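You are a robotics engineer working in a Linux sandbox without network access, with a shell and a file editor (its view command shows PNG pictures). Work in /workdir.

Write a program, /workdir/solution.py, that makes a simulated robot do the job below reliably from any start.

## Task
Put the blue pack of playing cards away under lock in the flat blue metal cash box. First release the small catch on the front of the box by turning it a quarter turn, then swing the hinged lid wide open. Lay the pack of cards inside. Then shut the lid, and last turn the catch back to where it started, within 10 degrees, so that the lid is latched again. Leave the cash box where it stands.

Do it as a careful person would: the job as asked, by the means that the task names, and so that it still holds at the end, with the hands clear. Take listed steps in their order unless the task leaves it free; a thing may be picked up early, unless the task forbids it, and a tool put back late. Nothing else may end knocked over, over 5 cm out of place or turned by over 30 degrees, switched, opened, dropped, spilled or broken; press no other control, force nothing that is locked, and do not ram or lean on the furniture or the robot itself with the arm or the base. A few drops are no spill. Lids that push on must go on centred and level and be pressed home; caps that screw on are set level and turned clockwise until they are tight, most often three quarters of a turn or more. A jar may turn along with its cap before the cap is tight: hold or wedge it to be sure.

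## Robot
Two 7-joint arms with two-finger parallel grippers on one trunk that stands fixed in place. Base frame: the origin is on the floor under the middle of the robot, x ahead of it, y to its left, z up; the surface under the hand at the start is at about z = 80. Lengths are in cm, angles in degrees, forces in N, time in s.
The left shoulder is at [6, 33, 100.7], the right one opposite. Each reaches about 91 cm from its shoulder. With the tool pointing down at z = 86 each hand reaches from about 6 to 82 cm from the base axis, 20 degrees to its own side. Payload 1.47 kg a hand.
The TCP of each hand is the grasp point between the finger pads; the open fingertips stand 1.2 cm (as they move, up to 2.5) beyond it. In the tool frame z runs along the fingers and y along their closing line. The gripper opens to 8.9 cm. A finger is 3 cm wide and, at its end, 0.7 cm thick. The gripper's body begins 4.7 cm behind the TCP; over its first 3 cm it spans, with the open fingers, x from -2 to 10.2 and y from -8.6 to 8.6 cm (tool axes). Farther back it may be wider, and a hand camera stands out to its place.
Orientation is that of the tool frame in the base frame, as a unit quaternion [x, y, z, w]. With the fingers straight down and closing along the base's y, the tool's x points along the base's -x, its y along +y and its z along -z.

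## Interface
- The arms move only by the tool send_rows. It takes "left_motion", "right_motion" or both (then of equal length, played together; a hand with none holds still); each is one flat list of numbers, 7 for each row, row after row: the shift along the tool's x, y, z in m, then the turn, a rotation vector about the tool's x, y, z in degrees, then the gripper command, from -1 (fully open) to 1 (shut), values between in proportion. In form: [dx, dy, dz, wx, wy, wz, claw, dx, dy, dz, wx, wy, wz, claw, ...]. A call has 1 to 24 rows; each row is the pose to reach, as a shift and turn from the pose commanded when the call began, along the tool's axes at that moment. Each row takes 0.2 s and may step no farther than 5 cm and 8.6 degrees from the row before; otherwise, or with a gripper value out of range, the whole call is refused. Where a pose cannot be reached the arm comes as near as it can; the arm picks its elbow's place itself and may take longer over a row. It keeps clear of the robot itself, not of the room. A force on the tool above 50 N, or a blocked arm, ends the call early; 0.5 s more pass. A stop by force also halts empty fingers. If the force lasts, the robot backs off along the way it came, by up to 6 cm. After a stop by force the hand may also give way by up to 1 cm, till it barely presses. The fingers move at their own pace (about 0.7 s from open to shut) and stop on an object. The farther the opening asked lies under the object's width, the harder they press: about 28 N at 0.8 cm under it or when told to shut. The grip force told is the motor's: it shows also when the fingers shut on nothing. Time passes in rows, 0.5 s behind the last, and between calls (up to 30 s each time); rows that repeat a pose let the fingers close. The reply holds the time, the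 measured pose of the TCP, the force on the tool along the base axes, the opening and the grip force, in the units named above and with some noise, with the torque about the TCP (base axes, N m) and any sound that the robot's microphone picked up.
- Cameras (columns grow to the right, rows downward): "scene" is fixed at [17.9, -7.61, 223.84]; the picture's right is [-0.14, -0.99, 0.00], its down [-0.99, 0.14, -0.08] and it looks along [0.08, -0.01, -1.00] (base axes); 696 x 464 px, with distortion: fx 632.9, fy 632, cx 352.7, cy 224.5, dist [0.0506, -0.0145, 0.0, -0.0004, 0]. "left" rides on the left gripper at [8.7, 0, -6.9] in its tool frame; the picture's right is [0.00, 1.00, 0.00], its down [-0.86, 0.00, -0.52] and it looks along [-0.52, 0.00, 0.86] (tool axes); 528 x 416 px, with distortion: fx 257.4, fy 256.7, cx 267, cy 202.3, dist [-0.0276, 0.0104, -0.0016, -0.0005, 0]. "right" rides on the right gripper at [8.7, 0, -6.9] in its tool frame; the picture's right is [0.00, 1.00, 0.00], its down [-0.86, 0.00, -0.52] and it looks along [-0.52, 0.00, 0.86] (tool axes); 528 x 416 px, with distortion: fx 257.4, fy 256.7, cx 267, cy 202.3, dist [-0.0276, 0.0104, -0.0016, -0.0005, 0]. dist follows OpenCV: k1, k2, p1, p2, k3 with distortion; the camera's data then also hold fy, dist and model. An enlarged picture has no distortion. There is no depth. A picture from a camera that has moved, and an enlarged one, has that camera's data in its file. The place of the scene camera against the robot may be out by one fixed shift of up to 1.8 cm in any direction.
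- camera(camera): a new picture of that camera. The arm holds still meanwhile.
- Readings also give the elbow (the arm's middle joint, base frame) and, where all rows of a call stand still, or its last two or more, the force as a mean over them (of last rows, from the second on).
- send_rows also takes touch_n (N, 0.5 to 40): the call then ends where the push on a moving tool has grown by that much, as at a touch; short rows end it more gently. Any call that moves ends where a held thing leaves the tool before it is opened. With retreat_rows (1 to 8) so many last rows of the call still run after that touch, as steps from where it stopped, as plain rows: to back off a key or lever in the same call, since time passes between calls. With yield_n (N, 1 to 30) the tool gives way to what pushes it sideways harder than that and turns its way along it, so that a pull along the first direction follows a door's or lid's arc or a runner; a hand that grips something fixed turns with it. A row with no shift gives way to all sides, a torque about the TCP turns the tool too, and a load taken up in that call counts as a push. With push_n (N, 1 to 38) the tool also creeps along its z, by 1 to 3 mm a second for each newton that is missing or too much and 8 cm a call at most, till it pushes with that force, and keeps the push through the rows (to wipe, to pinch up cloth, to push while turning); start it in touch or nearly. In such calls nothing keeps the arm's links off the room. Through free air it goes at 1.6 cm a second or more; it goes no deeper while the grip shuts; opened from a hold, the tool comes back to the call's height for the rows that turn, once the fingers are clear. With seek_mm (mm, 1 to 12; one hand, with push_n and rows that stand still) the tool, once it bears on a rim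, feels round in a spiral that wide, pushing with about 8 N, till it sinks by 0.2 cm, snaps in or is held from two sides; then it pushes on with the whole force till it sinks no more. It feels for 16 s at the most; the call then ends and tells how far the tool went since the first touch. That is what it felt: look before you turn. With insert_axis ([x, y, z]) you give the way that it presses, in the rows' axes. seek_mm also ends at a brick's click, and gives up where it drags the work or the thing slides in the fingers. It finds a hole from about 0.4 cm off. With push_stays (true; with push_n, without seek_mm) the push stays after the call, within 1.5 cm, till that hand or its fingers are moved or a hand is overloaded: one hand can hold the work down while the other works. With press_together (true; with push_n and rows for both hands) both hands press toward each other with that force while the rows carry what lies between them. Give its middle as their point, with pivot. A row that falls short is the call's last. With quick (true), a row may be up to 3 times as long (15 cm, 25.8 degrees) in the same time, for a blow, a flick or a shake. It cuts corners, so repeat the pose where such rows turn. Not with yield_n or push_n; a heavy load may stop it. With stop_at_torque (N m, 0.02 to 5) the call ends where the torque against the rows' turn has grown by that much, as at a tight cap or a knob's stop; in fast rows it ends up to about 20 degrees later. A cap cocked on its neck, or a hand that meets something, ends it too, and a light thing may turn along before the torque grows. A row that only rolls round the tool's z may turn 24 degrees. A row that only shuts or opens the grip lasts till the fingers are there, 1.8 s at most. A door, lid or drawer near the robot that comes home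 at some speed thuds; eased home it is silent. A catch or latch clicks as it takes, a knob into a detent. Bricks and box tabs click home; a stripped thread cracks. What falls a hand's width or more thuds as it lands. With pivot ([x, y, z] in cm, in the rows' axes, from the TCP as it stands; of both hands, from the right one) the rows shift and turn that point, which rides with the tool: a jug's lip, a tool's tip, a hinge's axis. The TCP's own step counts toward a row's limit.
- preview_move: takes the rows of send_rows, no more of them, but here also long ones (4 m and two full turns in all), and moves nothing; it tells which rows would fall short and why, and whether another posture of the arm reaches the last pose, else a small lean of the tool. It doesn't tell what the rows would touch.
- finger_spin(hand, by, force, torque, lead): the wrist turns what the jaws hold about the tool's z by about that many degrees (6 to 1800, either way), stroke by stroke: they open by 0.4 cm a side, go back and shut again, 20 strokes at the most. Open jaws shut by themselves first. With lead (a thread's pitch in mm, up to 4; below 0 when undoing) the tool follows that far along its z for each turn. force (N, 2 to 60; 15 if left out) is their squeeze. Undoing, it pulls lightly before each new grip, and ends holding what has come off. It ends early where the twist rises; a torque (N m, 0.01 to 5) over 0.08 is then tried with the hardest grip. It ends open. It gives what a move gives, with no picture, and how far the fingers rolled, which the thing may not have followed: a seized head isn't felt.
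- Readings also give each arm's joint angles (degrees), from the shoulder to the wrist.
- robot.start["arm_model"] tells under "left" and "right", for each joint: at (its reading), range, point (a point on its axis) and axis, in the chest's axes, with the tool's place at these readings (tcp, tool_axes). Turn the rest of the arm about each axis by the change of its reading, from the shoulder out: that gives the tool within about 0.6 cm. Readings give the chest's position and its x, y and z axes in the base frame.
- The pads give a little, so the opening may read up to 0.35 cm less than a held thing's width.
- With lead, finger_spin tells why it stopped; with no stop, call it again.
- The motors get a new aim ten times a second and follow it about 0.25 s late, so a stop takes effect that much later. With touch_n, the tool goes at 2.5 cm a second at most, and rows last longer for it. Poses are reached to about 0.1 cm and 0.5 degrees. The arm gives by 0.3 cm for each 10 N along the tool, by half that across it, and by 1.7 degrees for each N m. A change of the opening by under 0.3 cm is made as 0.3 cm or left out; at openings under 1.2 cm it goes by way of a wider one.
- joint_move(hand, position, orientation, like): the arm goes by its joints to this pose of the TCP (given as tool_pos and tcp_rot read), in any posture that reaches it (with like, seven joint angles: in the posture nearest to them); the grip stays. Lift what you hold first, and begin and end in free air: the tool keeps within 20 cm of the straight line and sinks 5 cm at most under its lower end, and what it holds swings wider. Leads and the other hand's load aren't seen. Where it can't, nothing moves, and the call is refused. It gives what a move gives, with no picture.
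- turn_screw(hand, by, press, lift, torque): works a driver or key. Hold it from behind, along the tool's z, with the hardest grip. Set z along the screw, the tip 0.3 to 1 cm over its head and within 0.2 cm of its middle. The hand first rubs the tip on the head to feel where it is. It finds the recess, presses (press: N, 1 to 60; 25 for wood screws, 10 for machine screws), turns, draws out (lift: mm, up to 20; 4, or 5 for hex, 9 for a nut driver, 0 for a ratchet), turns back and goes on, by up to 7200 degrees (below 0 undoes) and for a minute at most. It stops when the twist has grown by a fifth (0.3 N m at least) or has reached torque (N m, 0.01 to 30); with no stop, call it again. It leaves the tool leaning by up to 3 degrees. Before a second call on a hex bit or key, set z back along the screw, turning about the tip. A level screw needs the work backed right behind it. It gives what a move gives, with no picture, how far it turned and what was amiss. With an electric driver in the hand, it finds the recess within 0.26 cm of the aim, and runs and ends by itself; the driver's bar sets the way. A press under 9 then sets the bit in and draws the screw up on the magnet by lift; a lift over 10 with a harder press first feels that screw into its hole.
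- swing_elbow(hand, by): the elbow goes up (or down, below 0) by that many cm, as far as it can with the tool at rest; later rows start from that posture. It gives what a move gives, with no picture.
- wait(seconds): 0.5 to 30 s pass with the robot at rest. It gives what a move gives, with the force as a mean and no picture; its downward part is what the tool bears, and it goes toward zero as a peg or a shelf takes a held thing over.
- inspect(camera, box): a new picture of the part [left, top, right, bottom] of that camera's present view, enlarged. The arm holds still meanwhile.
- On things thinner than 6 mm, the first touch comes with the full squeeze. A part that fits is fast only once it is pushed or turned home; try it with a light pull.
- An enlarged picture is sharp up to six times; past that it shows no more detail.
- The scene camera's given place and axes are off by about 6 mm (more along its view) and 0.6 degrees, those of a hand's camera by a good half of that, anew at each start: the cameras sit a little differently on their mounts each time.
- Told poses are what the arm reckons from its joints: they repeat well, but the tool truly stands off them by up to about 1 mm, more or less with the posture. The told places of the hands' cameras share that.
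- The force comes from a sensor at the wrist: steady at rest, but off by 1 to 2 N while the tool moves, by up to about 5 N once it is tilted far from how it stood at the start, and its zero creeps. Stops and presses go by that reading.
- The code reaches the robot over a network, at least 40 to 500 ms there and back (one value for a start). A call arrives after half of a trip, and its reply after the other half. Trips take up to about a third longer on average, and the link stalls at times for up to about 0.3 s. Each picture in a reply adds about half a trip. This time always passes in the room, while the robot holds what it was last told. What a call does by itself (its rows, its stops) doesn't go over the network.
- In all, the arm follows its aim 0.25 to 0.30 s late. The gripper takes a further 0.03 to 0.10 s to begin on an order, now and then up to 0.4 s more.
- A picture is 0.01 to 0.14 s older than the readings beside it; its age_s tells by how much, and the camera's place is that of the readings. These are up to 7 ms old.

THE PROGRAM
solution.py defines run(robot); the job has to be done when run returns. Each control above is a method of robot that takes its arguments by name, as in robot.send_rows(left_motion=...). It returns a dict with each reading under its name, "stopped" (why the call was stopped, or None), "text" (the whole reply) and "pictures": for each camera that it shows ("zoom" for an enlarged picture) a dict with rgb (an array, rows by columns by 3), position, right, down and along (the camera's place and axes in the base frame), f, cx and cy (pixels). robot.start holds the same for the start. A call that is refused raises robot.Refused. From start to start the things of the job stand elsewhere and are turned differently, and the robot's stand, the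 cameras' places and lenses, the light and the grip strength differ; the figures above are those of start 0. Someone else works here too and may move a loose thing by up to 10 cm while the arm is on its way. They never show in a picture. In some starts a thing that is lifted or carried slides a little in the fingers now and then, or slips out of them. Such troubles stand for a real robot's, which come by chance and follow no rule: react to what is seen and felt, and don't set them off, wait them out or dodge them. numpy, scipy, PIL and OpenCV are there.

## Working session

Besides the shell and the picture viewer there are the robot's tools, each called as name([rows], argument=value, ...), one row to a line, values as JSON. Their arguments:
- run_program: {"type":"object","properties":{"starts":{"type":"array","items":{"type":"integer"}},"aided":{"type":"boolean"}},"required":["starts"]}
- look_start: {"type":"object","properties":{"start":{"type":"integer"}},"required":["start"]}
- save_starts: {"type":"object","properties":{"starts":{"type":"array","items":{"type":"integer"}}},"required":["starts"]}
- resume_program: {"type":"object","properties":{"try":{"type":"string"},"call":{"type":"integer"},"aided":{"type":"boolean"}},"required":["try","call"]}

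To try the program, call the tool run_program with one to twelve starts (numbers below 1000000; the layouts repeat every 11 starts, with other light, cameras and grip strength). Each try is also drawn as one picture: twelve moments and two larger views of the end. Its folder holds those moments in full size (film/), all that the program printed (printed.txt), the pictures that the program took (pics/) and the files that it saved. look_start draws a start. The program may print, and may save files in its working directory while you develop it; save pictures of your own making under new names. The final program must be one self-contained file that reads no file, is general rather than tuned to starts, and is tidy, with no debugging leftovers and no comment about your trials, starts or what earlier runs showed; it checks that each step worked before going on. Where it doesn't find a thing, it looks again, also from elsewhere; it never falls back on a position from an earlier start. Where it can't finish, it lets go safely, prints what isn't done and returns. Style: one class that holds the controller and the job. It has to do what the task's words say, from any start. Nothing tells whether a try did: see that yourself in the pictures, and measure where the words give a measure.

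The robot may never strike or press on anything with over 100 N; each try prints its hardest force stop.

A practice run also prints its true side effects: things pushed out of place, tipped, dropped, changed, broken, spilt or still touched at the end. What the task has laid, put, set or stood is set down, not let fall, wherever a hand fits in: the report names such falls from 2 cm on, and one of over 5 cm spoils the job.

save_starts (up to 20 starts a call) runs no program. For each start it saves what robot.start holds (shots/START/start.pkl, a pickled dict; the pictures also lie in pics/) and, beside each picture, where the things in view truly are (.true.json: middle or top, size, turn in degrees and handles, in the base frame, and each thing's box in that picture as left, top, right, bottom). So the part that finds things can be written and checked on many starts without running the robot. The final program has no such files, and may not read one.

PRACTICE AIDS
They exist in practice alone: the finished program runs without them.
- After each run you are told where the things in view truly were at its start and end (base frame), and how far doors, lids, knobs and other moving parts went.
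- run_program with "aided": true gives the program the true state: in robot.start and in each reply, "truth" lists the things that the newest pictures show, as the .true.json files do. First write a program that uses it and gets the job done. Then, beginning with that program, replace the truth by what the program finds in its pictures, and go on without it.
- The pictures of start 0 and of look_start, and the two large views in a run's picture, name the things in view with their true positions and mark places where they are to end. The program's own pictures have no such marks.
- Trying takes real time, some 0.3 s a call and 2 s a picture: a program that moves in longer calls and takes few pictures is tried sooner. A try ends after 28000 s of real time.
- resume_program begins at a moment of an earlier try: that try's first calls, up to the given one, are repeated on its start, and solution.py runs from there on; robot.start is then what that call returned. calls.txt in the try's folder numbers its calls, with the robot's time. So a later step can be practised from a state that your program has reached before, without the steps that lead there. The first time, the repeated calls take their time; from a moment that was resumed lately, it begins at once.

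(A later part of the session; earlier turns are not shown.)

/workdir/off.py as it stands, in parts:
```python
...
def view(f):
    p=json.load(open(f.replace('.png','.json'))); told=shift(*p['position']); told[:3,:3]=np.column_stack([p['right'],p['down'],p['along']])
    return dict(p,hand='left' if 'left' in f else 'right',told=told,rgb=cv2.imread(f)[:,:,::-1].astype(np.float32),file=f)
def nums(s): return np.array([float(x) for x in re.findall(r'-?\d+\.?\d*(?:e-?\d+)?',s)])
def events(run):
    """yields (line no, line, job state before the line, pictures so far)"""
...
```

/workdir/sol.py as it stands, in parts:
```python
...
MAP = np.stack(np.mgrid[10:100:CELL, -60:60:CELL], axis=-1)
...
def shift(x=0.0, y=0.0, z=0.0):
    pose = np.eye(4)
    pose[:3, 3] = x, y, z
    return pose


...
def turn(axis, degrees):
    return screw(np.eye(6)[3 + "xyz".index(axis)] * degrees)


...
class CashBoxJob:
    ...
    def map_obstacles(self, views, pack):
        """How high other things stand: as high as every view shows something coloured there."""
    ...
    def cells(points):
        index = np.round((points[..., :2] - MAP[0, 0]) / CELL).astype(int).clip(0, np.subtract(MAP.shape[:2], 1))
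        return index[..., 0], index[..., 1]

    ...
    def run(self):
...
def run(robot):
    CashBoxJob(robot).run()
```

View /workdir/tmp/m1.png

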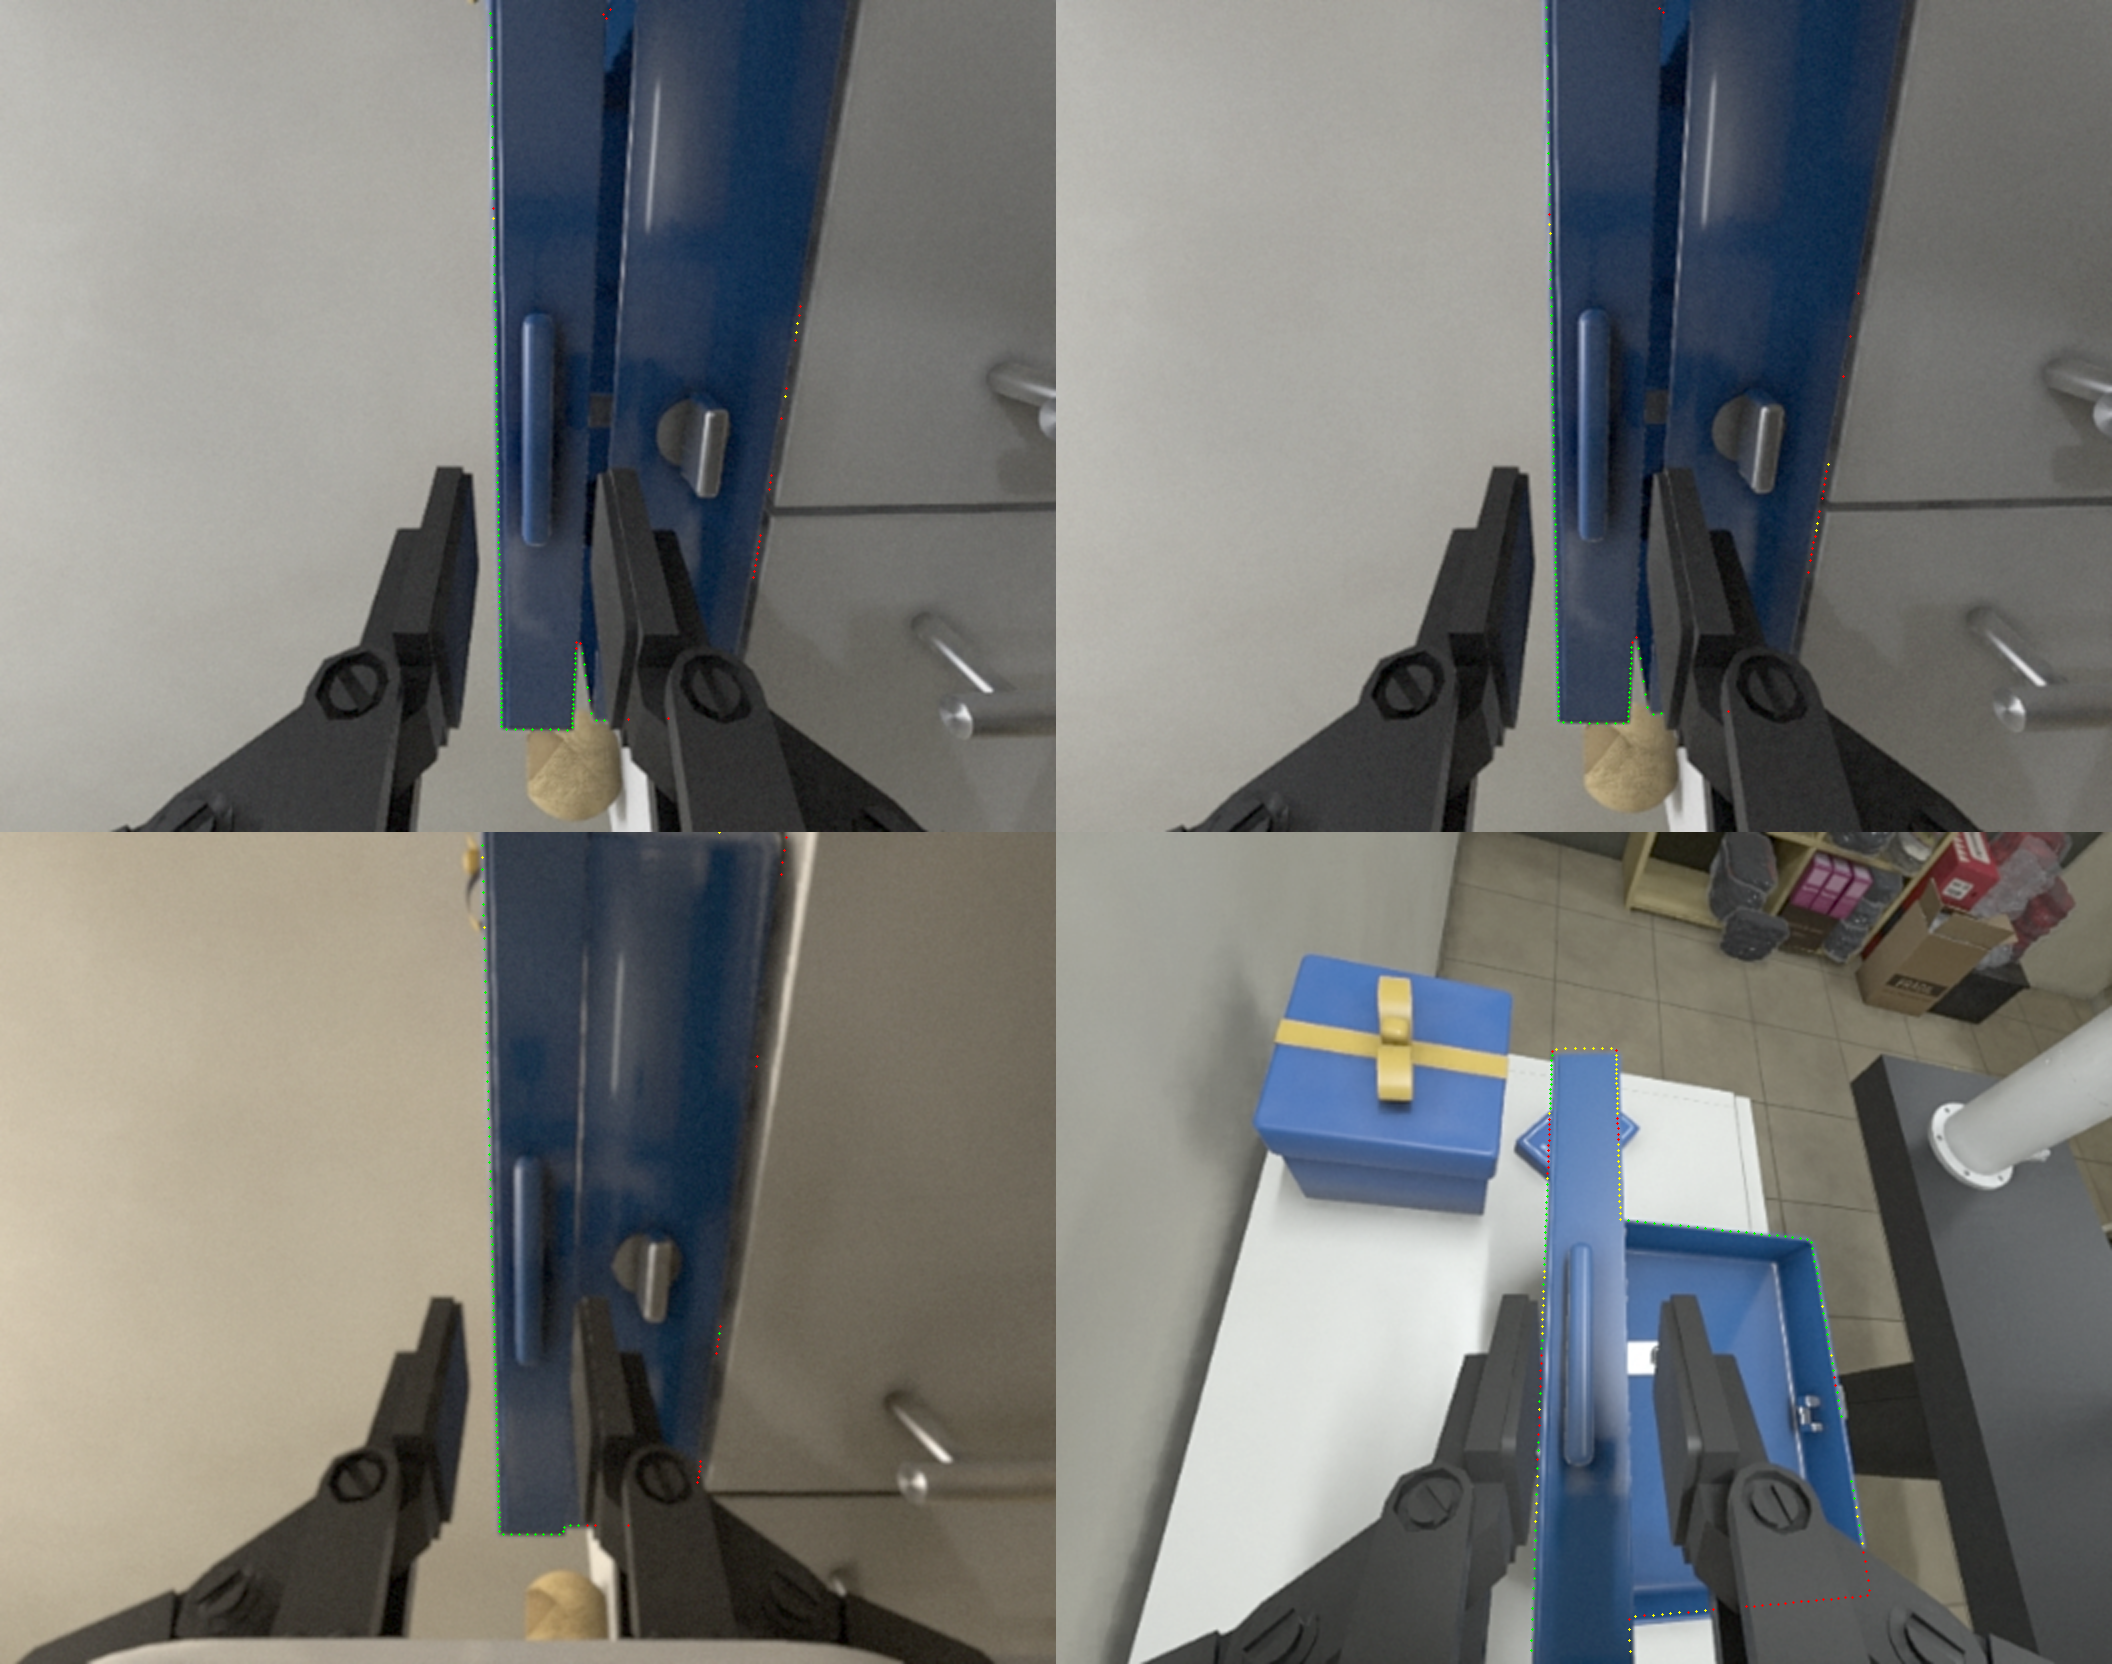

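```bash
cd /workdir && python3 - <<'E'
from off import *
ims=[]
for run in('014_start2','014_start0'):
    k=0
    for i,l,job,pics in events(run):
        if '= find_pack' in l:
            k+=1
            if k==2: break
    vs=[view(p) for p in pics[-4:]]; row=[]
    for v in vs:
        rgb=cv2.GaussianBlur(v['rgb'],(0,0),1); c=np.ptp(rgb,axis=2)/(rgb.max(axis=2)+20)
        im=v['rgb'][:,:,::-1].astype(np.uint8).copy(); cs,_=cv2.findContours((c>0.33).astype(np.uint8),cv2.RETR_LIST,cv2.CHAIN_APPROX_NONE); cv2.drawContours(im,cs,-1,(0,0,255),1)
        cs,_=cv2.findContours((c>0.2).astype(np.uint8),cv2.RETR_LIST,cv2.CHAIN_APPROX_NONE); cv2.drawContours(im,[x for x in cs if len(x)>60],-1,(0,255,0),1)
        row.append(im)
    ims.append(np.hstack(row))
    g=(69,-20) if run[-1]=='2' else (64,-20)
    t=nums(l.split('truth')[1]); job.map_obstacles([view(p) for p in pics[-5:]],shift(t[0],t[1],82)@turn('z',t[3]))
    i0,j0=job.cells(np.array([g[0]-9,g[1]-9])); print(MAP[i0,j0]); print(np.maximum(job.obstacles[i0:i0+10,j0:j0+37:2]-80,0).round().astype(int))
cv2.imwrite('tmp/m1.png',np.vstack(ims))
E
```

```text
[ 60. -29.]
[[ 0  0  0  0  0  0  0  0  0  0  0  0  0  0  0  0  0  0  0]
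 [ 0  0  0  0  0  0  0  0  0  0  0  0  0  0  0  0  0  0  0]
 [ 0  0  0  0  0  0  0  0  0  0  0  0  0  0  0  0  0  0  0]
 [ 0  0  0  0  0  0  0  0  0  0  0  0  0  0  0  0  0  0  0]
 [ 0  0  0  0  0  0  0  0  0  0  0  0  0  0  0  0  0  0  0]
 [ 0  0  0  0  0  0  0  0  0  0  0  0  0  0  0  0  0  0  0]
 [ 0  0  0  0  0  0  0  0  0  0  0 16 16 13 13  0  0  0  0]
 [ 0  0  0  0 13 15 16 15  0  0  0 16 16 13 13 12  0  0  0]
 [ 0  0  0  0 13 15 16 15  0  0  0 16 16 13 13 12  0  0  0]
 [ 0  0  0  0 13 15 16 15 15  0  0 16 16 13 13 13  2  0  0]]
[ 55. -29.]
[[ 0  0  0  0  0  0  0  0  0  0  0  0  0  0  0  0  0  0  0]
 [ 0  0  0  0  0  0  0  0  0  0  0  0  0  0  0  0  0  0  0]
 [ 0  0  0  0  0  0  0  0  0  0  0  0  0  0  0  0  0  0  0]
 [ 0  0  0  0  0  0  0  0  0  0  0  0  0  0  0  0  0  0  0]
 [ 0  0  0  0  0  0  0  0  0  0  0  0  0  0  0  0  0  0  0]
 [ 0  0  0  0  0  0  0  0  0  0  0  0 13 13 14  0  0  0  0]
 [ 0  0  0  0  0  0  0  0  0  0  0 12 13 13 16 16  0  0  0]
 [ 0  0  0  0  0  0  0  0  0  0  0 12 13 13 16 16  0  0  0]
 [ 0  0  0  0  0  0  0  0  0  0  0 12 12 13 16 16  0  0  0]
 [ 0  0  0  0  0  0  0  0  0  0  0 12 12 12 16 16  0  0  0]]
```

View /workdir/tmp/m1.png

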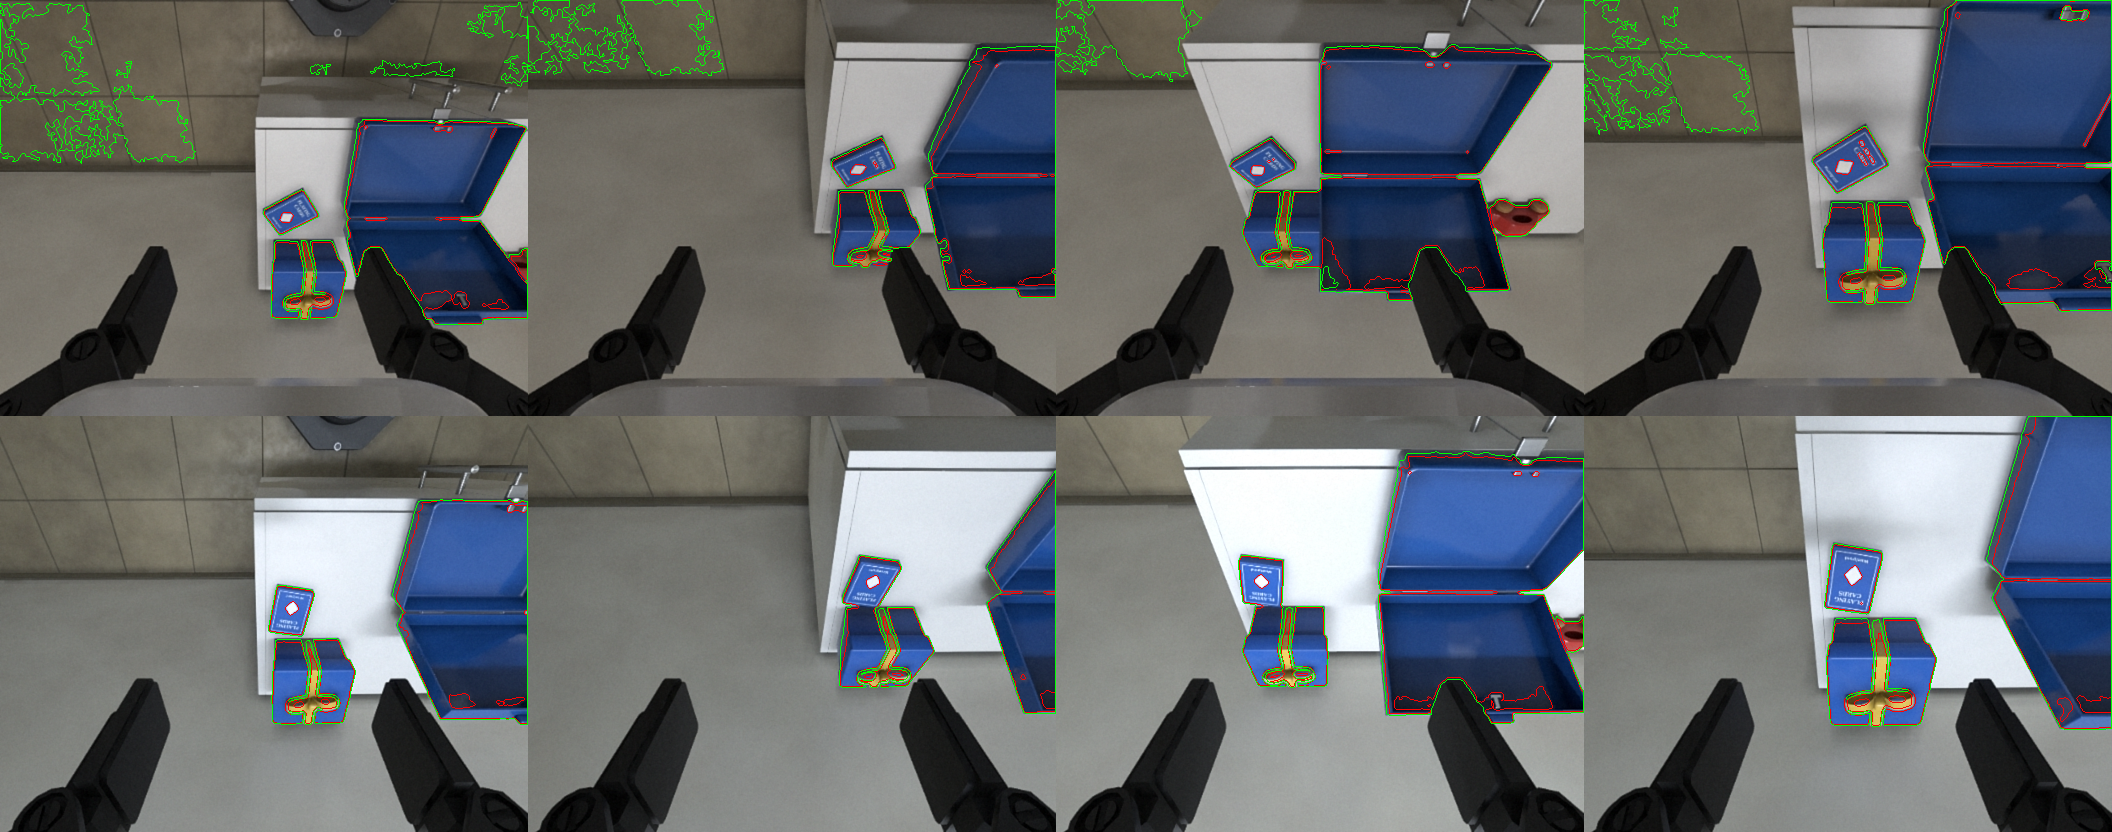

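```bash
cd /workdir && wc -l sol.py dev.py && cat sol.py | sed -n 1,420p
```

```text
  944 sol.py
   57 dev.py
 1001 total
"""Locks a pack of playing cards away in a cash box.

Lengths are in cm, angles in degrees; poses are 4 x 4 matrices in the base frame.
The box frame lies where the catch's axis meets the lid's front plane, with x into
the box, y to the left and z up.  The pack frame lies in the middle of its printed
face, with y along its length.
"""
import itertools

import cv2
import numpy as np
from scipy import ndimage
from scipy.spatial.transform import Rotation

LEFT, RIGHT = "left", "right"
SIDE = {LEFT: 1, RIGHT: -1}
TRIES = 3

# The robot.
FULL_GAP = 8.9
CAMERA_PLACE = np.array([8.7, 0, -6.9])
GAZE = np.array([-0.375, 0, 0.927])  # a line of sight that passes clear of the fingers
MOUNT_LOOSE, MOUNT_FIXED = (0.25, 0.25, 0.7, 0.25, 0.25, 0.25), (1e-4,) * 6
LEFT_SHOULDER = np.array([6, 33, 100.7])
FRONT_POSTURE = [68, -20, 0, 145, -50, 50, -70]
LID_POSTURES = ([42, 25, -30, 75, 40, 90, -75], [20, 25, 0, 70, 30, 85, -70],
                [70, 25, -60, 75, 50, 100, -75])

# The cash box: blocks as x, y and z ranges in the box frame.
TABLE_HEIGHT = 80.0
BODY = np.array([(0.18, 16.68), (-12.2, 12.2), (-2.9, 2.4)])
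LID = np.array([(0.0, 16.75), (-12.47, 12.47), (2.5, 5.2)])
LIP = np.array([(-1.0, 0.1), (-3.5, 3.5), (3.5, 4.3)])
HINGE = np.array([17.0, 0, 2.4])
BOX_MIDDLE = 8.6
WING_THICKNESS = 0.6
LID_AJAR, LID_OPEN = 2.4, 105.0
CATCH_SHUT, CATCH_OPEN = 0.0, 90.0

# The pack, in its own frame.
PACK = np.array([(-3.3, 3.3), (-4.6, 4.6), (-1.9, 0.0)])
PACK_WIDTH, PACK_THICKNESS = 6.6, 1.9
PRINT_MATCH = 0.6

# The map of the table, and the clearances that plans are tested for.
CELL = 0.5
MAP = np.stack(np.mgrid[10:100:CELL, -60:60:CELL], axis=-1)
MARGINS = (0.5, 1.0, 1.5, 2.0, 3.0)


def shift(x=0.0, y=0.0, z=0.0):
    pose = np.eye(4)
    pose[:3, 3] = x, y, z
    return pose


def screw(vector):
    """The pose for a shift (three numbers) and a rotation vector (three more)."""
    pose = shift(*vector[:3])
    pose[:3, :3] = Rotation.from_rotvec(vector[3:6], degrees=True).as_matrix()
    return pose


def turn(axis, degrees):
    return screw(np.eye(6)[3 + "xyz".index(axis)] * degrees)


def rotation_vector(pose):
    return Rotation.from_matrix(pose[:3, :3]).as_rotvec(degrees=True)


def between(start, end):
    """The pose `end` in the frame of `start`."""
    return np.linalg.inv(start) @ end


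def transform(pose, points):
    return np.asarray(points) @ pose[:3, :3].T + pose[:3, 3]


def at_height(plane, z):
    return np.concatenate([plane, np.full(plane.shape[:-1] + (1,), z)], axis=-1)


def corners(block):
    return np.array(list(itertools.product(*block)))


def surface(block, spacing):
    """Points that cover the faces of a block."""
    axes = [np.linspace(low, high, int(np.ceil((high - low) / spacing)) + 1) for low, high in block]
    points = np.stack(np.meshgrid(*axes), axis=-1).reshape(-1, 3)
    return points[np.isclose(points[:, :, None], block).any(axis=(1, 2))]


def blueness(colour):
    return (colour[..., 2] - colour[..., 0]) / (colour[..., 2] + colour[..., 0] + 20)


def pack_print(x, y):
    """How white the pack's face is: a border line, a diamond and three lines of text."""
    white = (np.abs(np.maximum(np.abs(x) - 2.81, np.abs(y) - 4.14)) < 0.08) * 1.0
    white += np.abs(x) / 1.2 + np.abs(y + 1.13) / 1.5 < 1
    for middle, height, width, ink in ((1.84, 0.7, 3.3, 0.5), (2.87, 0.7, 4.3, 0.5), (-3.4, 0.45, 3.2, 0.4)):
        white += ink * ((np.abs(y - middle) < height / 2) & (np.abs(x) < width / 2))
    return white.astype(np.float32)


def improve(errors, state, guess, spread, weights, tolerance):
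    """One robust Gauss-Newton step with a prior; gives the new state and the errors' slopes."""
    base = errors(state)
    slopes = np.column_stack([(errors(state + step) - base) / 0.05 for step in 0.05 * np.eye(len(state))])
    prior, change = 1 / np.square(spread), np.zeros(len(state))
    for _ in range(8):
        trust = weights / (1 + np.square((base + slopes @ change) / tolerance))
        change = -np.linalg.solve(slopes.T @ (slopes * trust[:, None]) + np.diag(prior),
                                  slopes.T @ (trust * base) + prior * (state - guess))
    return state + change, slopes


class CashBoxJob:
    """The arms' controller, the perception and the steps of the job."""

    def __init__(self, robot):
        self.robot = robot
        self.readings = dict(robot.start)
        self.aim = {hand: self.pose(hand) for hand in SIDE}
        self.opening = dict.fromkeys(SIDE, FULL_GAP)
        self.rest_posture = {hand: list(robot.start[f"{hand}_joint angles"]) for hand in SIDE}
        self.mount = {hand: np.zeros(6) for hand in SIDE}
        self.box = np.array([0, 0, TABLE_HEIGHT - BODY[2, 0], 0, 0])  # x, y, z, yaw, lid angle
        self.wall = np.inf
        self.obstacles = np.zeros(MAP.shape[:2])
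        self.todo = ["release the catch", "open the lid and lay the pack inside",
                     "shut the lid", "turn the catch back"]

    # ------------------------------------------------------------------ moving

    def pose(self, hand):
        pose = shift(*self.readings[f"{hand}_tool_pos"])
        pose[:3, :3] = Rotation.from_quat(self.readings[f"{hand}_tcp_rot"]).as_matrix()
        return pose

    def gap(self, hand):
        return self.readings[f"{hand}_finger_gap"]

    def force(self, hand):
        return np.array(self.readings[f"{hand}_wrist_force"])

    @staticmethod
    def heading(hand, pose):
        """The yaw of a downward hand, counted within the range that its wrist can roll."""
        yaw = SIDE[hand] * np.degrees(np.arctan2(-pose[0, 1], pose[1, 1]))
        return SIDE[hand] * ((yaw + 45) % 360 - 45)

    def line(self, hand, start, end, step=4.0):
        """Poses from start to end, a row apart; a downward hand rolls the way its wrist allows."""
        downward = max(start[2, 2], end[2, 2]) < -0.5
        yaw = self.heading(hand, end) - self.heading(hand, start) if downward else 0
        tilt = rotation_vector(between(start, turn("z", -yaw) @ end))
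        travel = end[:3, 3] - start[:3, 3]
        count = int(max(np.linalg.norm(travel) / step, (abs(yaw) + np.linalg.norm(tilt)) / 7)) + 1
        poses = []
        for part in np.arange(1, count + 1) / count:
            pose = turn("z", part * yaw) @ start @ screw([0, 0, 0, *(part * tilt)])
            pose[:3, 3] = start[:3, 3] + part * travel
            poses.append(pose)
        return poses

    def lines(self, hand, stations, step=4.0):
        return [pose for leg in zip(stations, stations[1:]) for pose in self.line(hand, *leg, step)]

    def rows(self, hand, poses):
        claw = 1 - 2 * self.opening[hand] / FULL_GAP
        moves = [between(self.aim[hand], pose) for pose in poses]
        return {f"{hand}_motion": [float(value) for move in moves
                                   for value in (*move[:3, 3] / 100, *rotation_vector(move), claw)]}

    def follow(self, hand, poses, **guards):
        """Runs the hand through the poses; tells whether it got to the last one."""
        for first in range(0, len(poses), 24):
            part = poses[first:first + 24]
            reply = self.robot.send_rows(**self.rows(hand, part), **guards)
            self.readings.update(reply)
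            miss = between(self.pose(hand), part[-1])
            short = "out of reach" in reply["text"] and (
                np.linalg.norm(miss[:3, 3]) > 0.3 or np.linalg.norm(rotation_vector(miss)) > 2)
            if reply["stopped"] or short:
                self.aim[hand] = self.pose(hand)
                return False
            self.aim[hand] = part[-1]
        return True

    def move(self, hand, *stations, step=4.0, **guards):
        """Moves through free air, in straight lines."""
        arrived = self.follow(hand, self.lines(hand, [self.aim[hand], *stations], step), **guards)
        self.aim[hand] = self.pose(hand)
        return arrived

    def in_reach(self, hand, poses):
        picks = np.unique(np.linspace(0, len(poses) - 1, 24).round().astype(int))
        reply = self.robot.preview_move(**self.rows(hand, [poses[index] for index in picks]))
        return "every row is in reach" in reply["text"]

    def grip(self, hand, opening):
        """Sets the fingers; gives the gap that they come to."""
        self.opening[hand] = opening
        self.follow(hand, [self.aim[hand]] * 2)
        return self.gap(hand)

    def take_posture(self, hand, pose, posture):
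        """Goes to the pose by the joints, so that the arm gets there in a known posture."""
        try:
            reply = self.robot.joint_move(
                hand=hand, position=pose[:3, 3].tolist(), like=posture,
                orientation=Rotation.from_matrix(pose[:3, :3]).as_quat().tolist())
        except self.robot.Refused:
            return self.move(hand, pose)
        self.readings.update(reply)
        self.aim[hand] = self.pose(hand)
        return not reply["stopped"]

    def park(self, hand):
        """Takes the hand up and to its own side, from where its camera overlooks the table."""
        rest = shift(36, 28 * SIDE[hand], TABLE_HEIGHT + 36) @ turn("y", 180)
        here = self.aim[hand]
        if np.linalg.norm(between(here, rest)[:3, 3]) < 1:
            return
        self.move(hand, shift(*rest[:3, 3] - here[:3, 3]) @ here)
        self.take_posture(hand, rest, self.rest_posture[hand])
        self.grip(hand, FULL_GAP)

    # ------------------------------------------------------------------ seeing

    def look(self, hand):
        picture = self.robot.camera(camera=hand)["pictures"][hand]
        told = shift(*picture["position"])
        told[:3, :3] = np.column_stack([picture["right"], picture["down"], picture["along"]])
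        return dict(picture, hand=hand, told=told, rgb=np.asarray(picture["rgb"], np.float32))

    def look_at(self, hand, target, heading, pitch, distance):
        """A picture of the target, from as near to the wanted viewpoint as the arm gets."""
        pose = (shift(*target) @ turn("z", heading) @ turn("y", 90 + pitch)
                @ shift(*(-CAMERA_PLACE - distance * GAZE)))
        self.move(hand, pose, pose)
        return self.look(hand)

    def overview(self):
        for hand in SIDE:
            self.park(hand)
        return [self.look(hand) for hand in SIDE]

    def searches(self):
        """Sets of pictures of the table: from the parked hands first, then from elsewhere."""
        yield self.overview()
        for hand in (RIGHT, LEFT):
            for x, y, heading, pitch in ((48, 0, 0, 90), (64, 8, -40, 72), (45, 35, 0, 90), (66, 32, 0, 72)):
                target = [x, y * SIDE[hand], TABLE_HEIGHT]
                yield [self.look_at(hand, target, heading * SIDE[hand], pitch, 44)]
            self.park(hand)

    def camera(self, view, mount=None):
        """The camera's pose: the told one, corrected for how it sits on its mount."""
        return view["told"] @ screw(self.mount[view["hand"]] if mount is None else mount)

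    @staticmethod
    def sight(camera, points):
        """Where points lie in an ideal picture of focal length 1."""
        local = transform(np.linalg.inv(camera), points)
        return local[..., :2] / np.maximum(local[..., 2:], 0.1)

    @staticmethod
    def pixels(view, sights):
        k1, k2, p1, p2, k3 = view.get("dist", np.zeros(5))
        x, y = sights[..., 0], sights[..., 1]
        square = np.minimum(x * x + y * y, 2.0)
        radial = 1 + square * (k1 + square * (k2 + square * k3))
        return np.stack([
            view["cx"] + view["f"] * (x * radial + 2 * p1 * x * y + p2 * (square + 2 * x * x)),
            view["cy"] + view.get("fy", view["f"]) * (y * radial + 2 * p2 * x * y + p1 * (square + 2 * y * y)),
        ], axis=-1)

    @staticmethod
    def sample(image, pixels):
        """The image's values at the pixels; NaN outside it."""
        places = pixels.reshape(len(pixels), -1, 2).clip(-1e4, 1e4).astype(np.float32)
        values = cv2.remap(image, places, None, cv2.INTER_LINEAR, borderValue=(np.nan,) * 3)
        return values.reshape(pixels.shape[:-1] + image.shape[2:])

    def colours(self, view, points):
        return self.sample(view["rgb"], self.pixels(view, self.sight(self.camera(view), points)))

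    # ------------------------------------------------------------------ the cash box

    @property
    def table(self):
        return self.box[2] + BODY[2, 0]

    @property
    def lid_angle(self):
        return self.box[4]

    def box_frame(self, box=None):
        x, y, z, yaw, _ = self.box if box is None else box
        return shift(x, y, z) @ turn("z", yaw)

    def lid_frame(self, angle, box=None):
        return self.box_frame(box) @ shift(*HINGE) @ turn("y", angle) @ shift(*-HINGE)

    def box_corners(self, box):
        """The corners of body, lid and lip, eight each."""
        lid = self.lid_frame(box[4], box)
        return np.array([transform(self.box_frame(box), corners(BODY)),
                         transform(lid, corners(LID)), transform(lid, corners(LIP))])

    def outline(self, view, camera, parts):
        """Points of the box's outline, as blends of its corners, and their outward directions."""
        sights = self.sight(camera, parts)
        hulls = [cv2.convexHull(part.astype(np.float32), returnPoints=False)[:, 0] for part in sights]
        blends, normals, sides = [], [], []
        for index, hull in enumerate(hulls):
            starts, edges = sights[index, hull], sights[index, np.roll(hull, -1)] - sights[index, hull]
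            lengths = np.linalg.norm(edges, axis=1)
            outward = edges[:, ::-1] * [1, -1] / lengths[:, None]
            sides.append((outward, np.sum(starts * outward, axis=1)))
            for first, second, length, normal in zip(hull, np.roll(hull, -1), lengths, outward):
                count = min(int(length * view["f"] / 4), 150)
                blend = np.zeros((count,) + parts.shape[:2])
                blend[:, index, second] = (np.arange(count) + 0.5) / max(count, 1)
                blend[:, index, first] = 1 - blend[:, index, second]
                blends.append(blend)
                normals.append(np.tile(normal, (count, 1)))
        blends, normals = np.concatenate(blends), np.concatenate(normals)
        points = np.tensordot(blends, parts, 2)
        beyond = self.sight(camera, points) + normals * 1.5 / view["f"]
        free = np.all([(beyond @ outward.T > offset).any(axis=1) for outward, offset in sides], axis=0)
        if camera[2, 3] < self.table + 1.5:  # the table's edge hides the foot of the box
            free &= points[:, 2] > self.table + 0.3
        return blends[free], normals[free]

    def trace_outline(self, view, camera, parts, reach):
        """Looks across the expected outline, `reach` pixels each way, for where the blue ends."""
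        blends, normals = self.outline(view, camera, parts)
        if not len(blends):
            return blends, normals, np.zeros((0, 2)), np.zeros(0, bool)
        expected = self.pixels(view, self.sight(camera, np.tensordot(blends, parts, 2)))
        offsets = np.arange(-reach - 3, reach + 3.1, 0.5)
        across = expected[:, None] + offsets[:, None] * normals[:, None]
        along = (normals[:, ::-1] * [1, -1])[:, None]
        profile = np.mean([self.sample(view["rgb"], across + side * along) for side in (-1, 0, 1)], axis=0)
        inner, outer = profile[:, 1:-11], profile[:, 11:-1]
        contrast = np.linalg.norm(profile[:, 7:-3] - profile[:, 3:-7], axis=2)
        before, here, after = contrast[:, :-2], contrast[:, 1:-1], contrast[:, 2:]
        drop = blueness(inner) - blueness(outer)
        edge = (here >= before) & (here >= after) & (drop > 0.12) & (blueness(outer) < 0.15)
        score = np.where(edge & (outer.max(axis=2) > 38), here * drop, 0)
        best = np.arange(len(score)), score.argmax(axis=1)
        found = score[best] > 3
        peak = 0.25 * (after - before)[best] / np.maximum((2 * here - before - after)[best], 1e-6)
        seen = expected + np.where(found, offsets[best[1] + 6] + peak, 0)[:, None] * normals
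        visible = found | (outer[:, 2 * reach].max(axis=1) > 38)  # neither off the picture nor on a finger
        return blends[visible], normals[visible], seen[visible], found[visible]

    def fit_box(self, views, box, spread, mount_spread=MOUNT_FIXED):
        """Fits the box, and the cameras' mounts if they are left free, to its outline in the views.

        The result is kept only if enough of the outline bears it out in both level directions.
        """
        def cameras(state):
            mounts = {LEFT: state[5:11], RIGHT: state[11:]}
            return [self.camera(view, mounts[view["hand"]]) for view in views]

        def errors(state):
            parts = self.box_corners(state[:5])
            return np.concatenate([
                np.sum((self.pixels(view, self.sight(camera, np.tensordot(blends, parts, 2))) - seen) * normals, axis=1)
                for view, camera, (blends, normals, seen, _) in zip(views, cameras(state), traces)])

        state = guess = np.concatenate([box, self.mount[LEFT], self.mount[RIGHT]])
        for reach in (18, 12, 8, 5, 3, 2, 2):
            traces = [self.trace_outline(view, camera, self.box_corners(state[:5]), reach)
                      for view, camera in zip(views, cameras(state))]
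            found = np.concatenate([trace[3] for trace in traces])
            if found.sum() < 20:
                return False
            state, slopes = improve(errors, state, guess, np.concatenate([spread, mount_spread, mount_spread]),
                                    found / 4, max(reach / 4, 0.5))
        bearing = np.square(slopes[:, :2])
        support = bearing[found & (np.abs(errors(state)) < 1.5)].sum(axis=0) / bearing.sum(axis=0)
        if support.min() < 0.3:
            return False
        self.box = np.append(state[:4], np.clip(state[4], 0, LID_OPEN))
        self.mount = {LEFT: state[5:11], RIGHT: state[11:]}
        return True

    def spot_box(self, views):
        """The best guess at the box from pictures alone: a blue rectangle of its size, facing the robot."""
        top = self.box[2] + (LID if self.lid_angle < 10 else BODY)[2, 1]
        blue = np.fmin.reduce([blueness(self.colours(view, at_height(MAP, top))) for view in views])
        blue = np.nan_to_num(np.clip((blue - 0.14) / 0.06, -1, 1)).astype(np.float32)
        patch = at_height(np.stack(np.mgrid[-18:18.1:CELL, -18:18.1:CELL], axis=-1), 0)
        half = np.ptp(LID[:2], axis=1) / 2
        guesses = []
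        for yaw in range(-40, 41, 4):
            outside = (np.abs(transform(turn("z", -yaw), patch)[..., :2]) - half).max(axis=-1)
            shape = (outside < 0) * 1.0 - ((outside > 0) & (outside < 3))
            score = cv2.filter2D(blue, -1, shape, borderType=cv2.BORDER_CONSTANT)
            x, y = MAP.reshape(-1, 2)[score.argmax()] - half[0] * turn("z", yaw)[:2, 0]
            guesses.append((score.max(), [x, y, self.box[2], yaw, self.lid_angle]))
        return np.array(max(guesses)[1])

    def find_box(self, mount_spread=MOUNT_FIXED):
        for views in self.searches():
            if self.fit_box(views, self.spot_box(views), [3, 3, 0.05, 5, 0.5], mount_spread):
                return
        raise RuntimeError("the cash box was not found")

    def track_box(self, hand, lid_angle=None):
        """Corrects the box's pose by a new picture; given a guess, it measures the lid's angle too."""
        box = np.append(self.box[:4], self.lid_angle if lid_angle is None else lid_angle)
```

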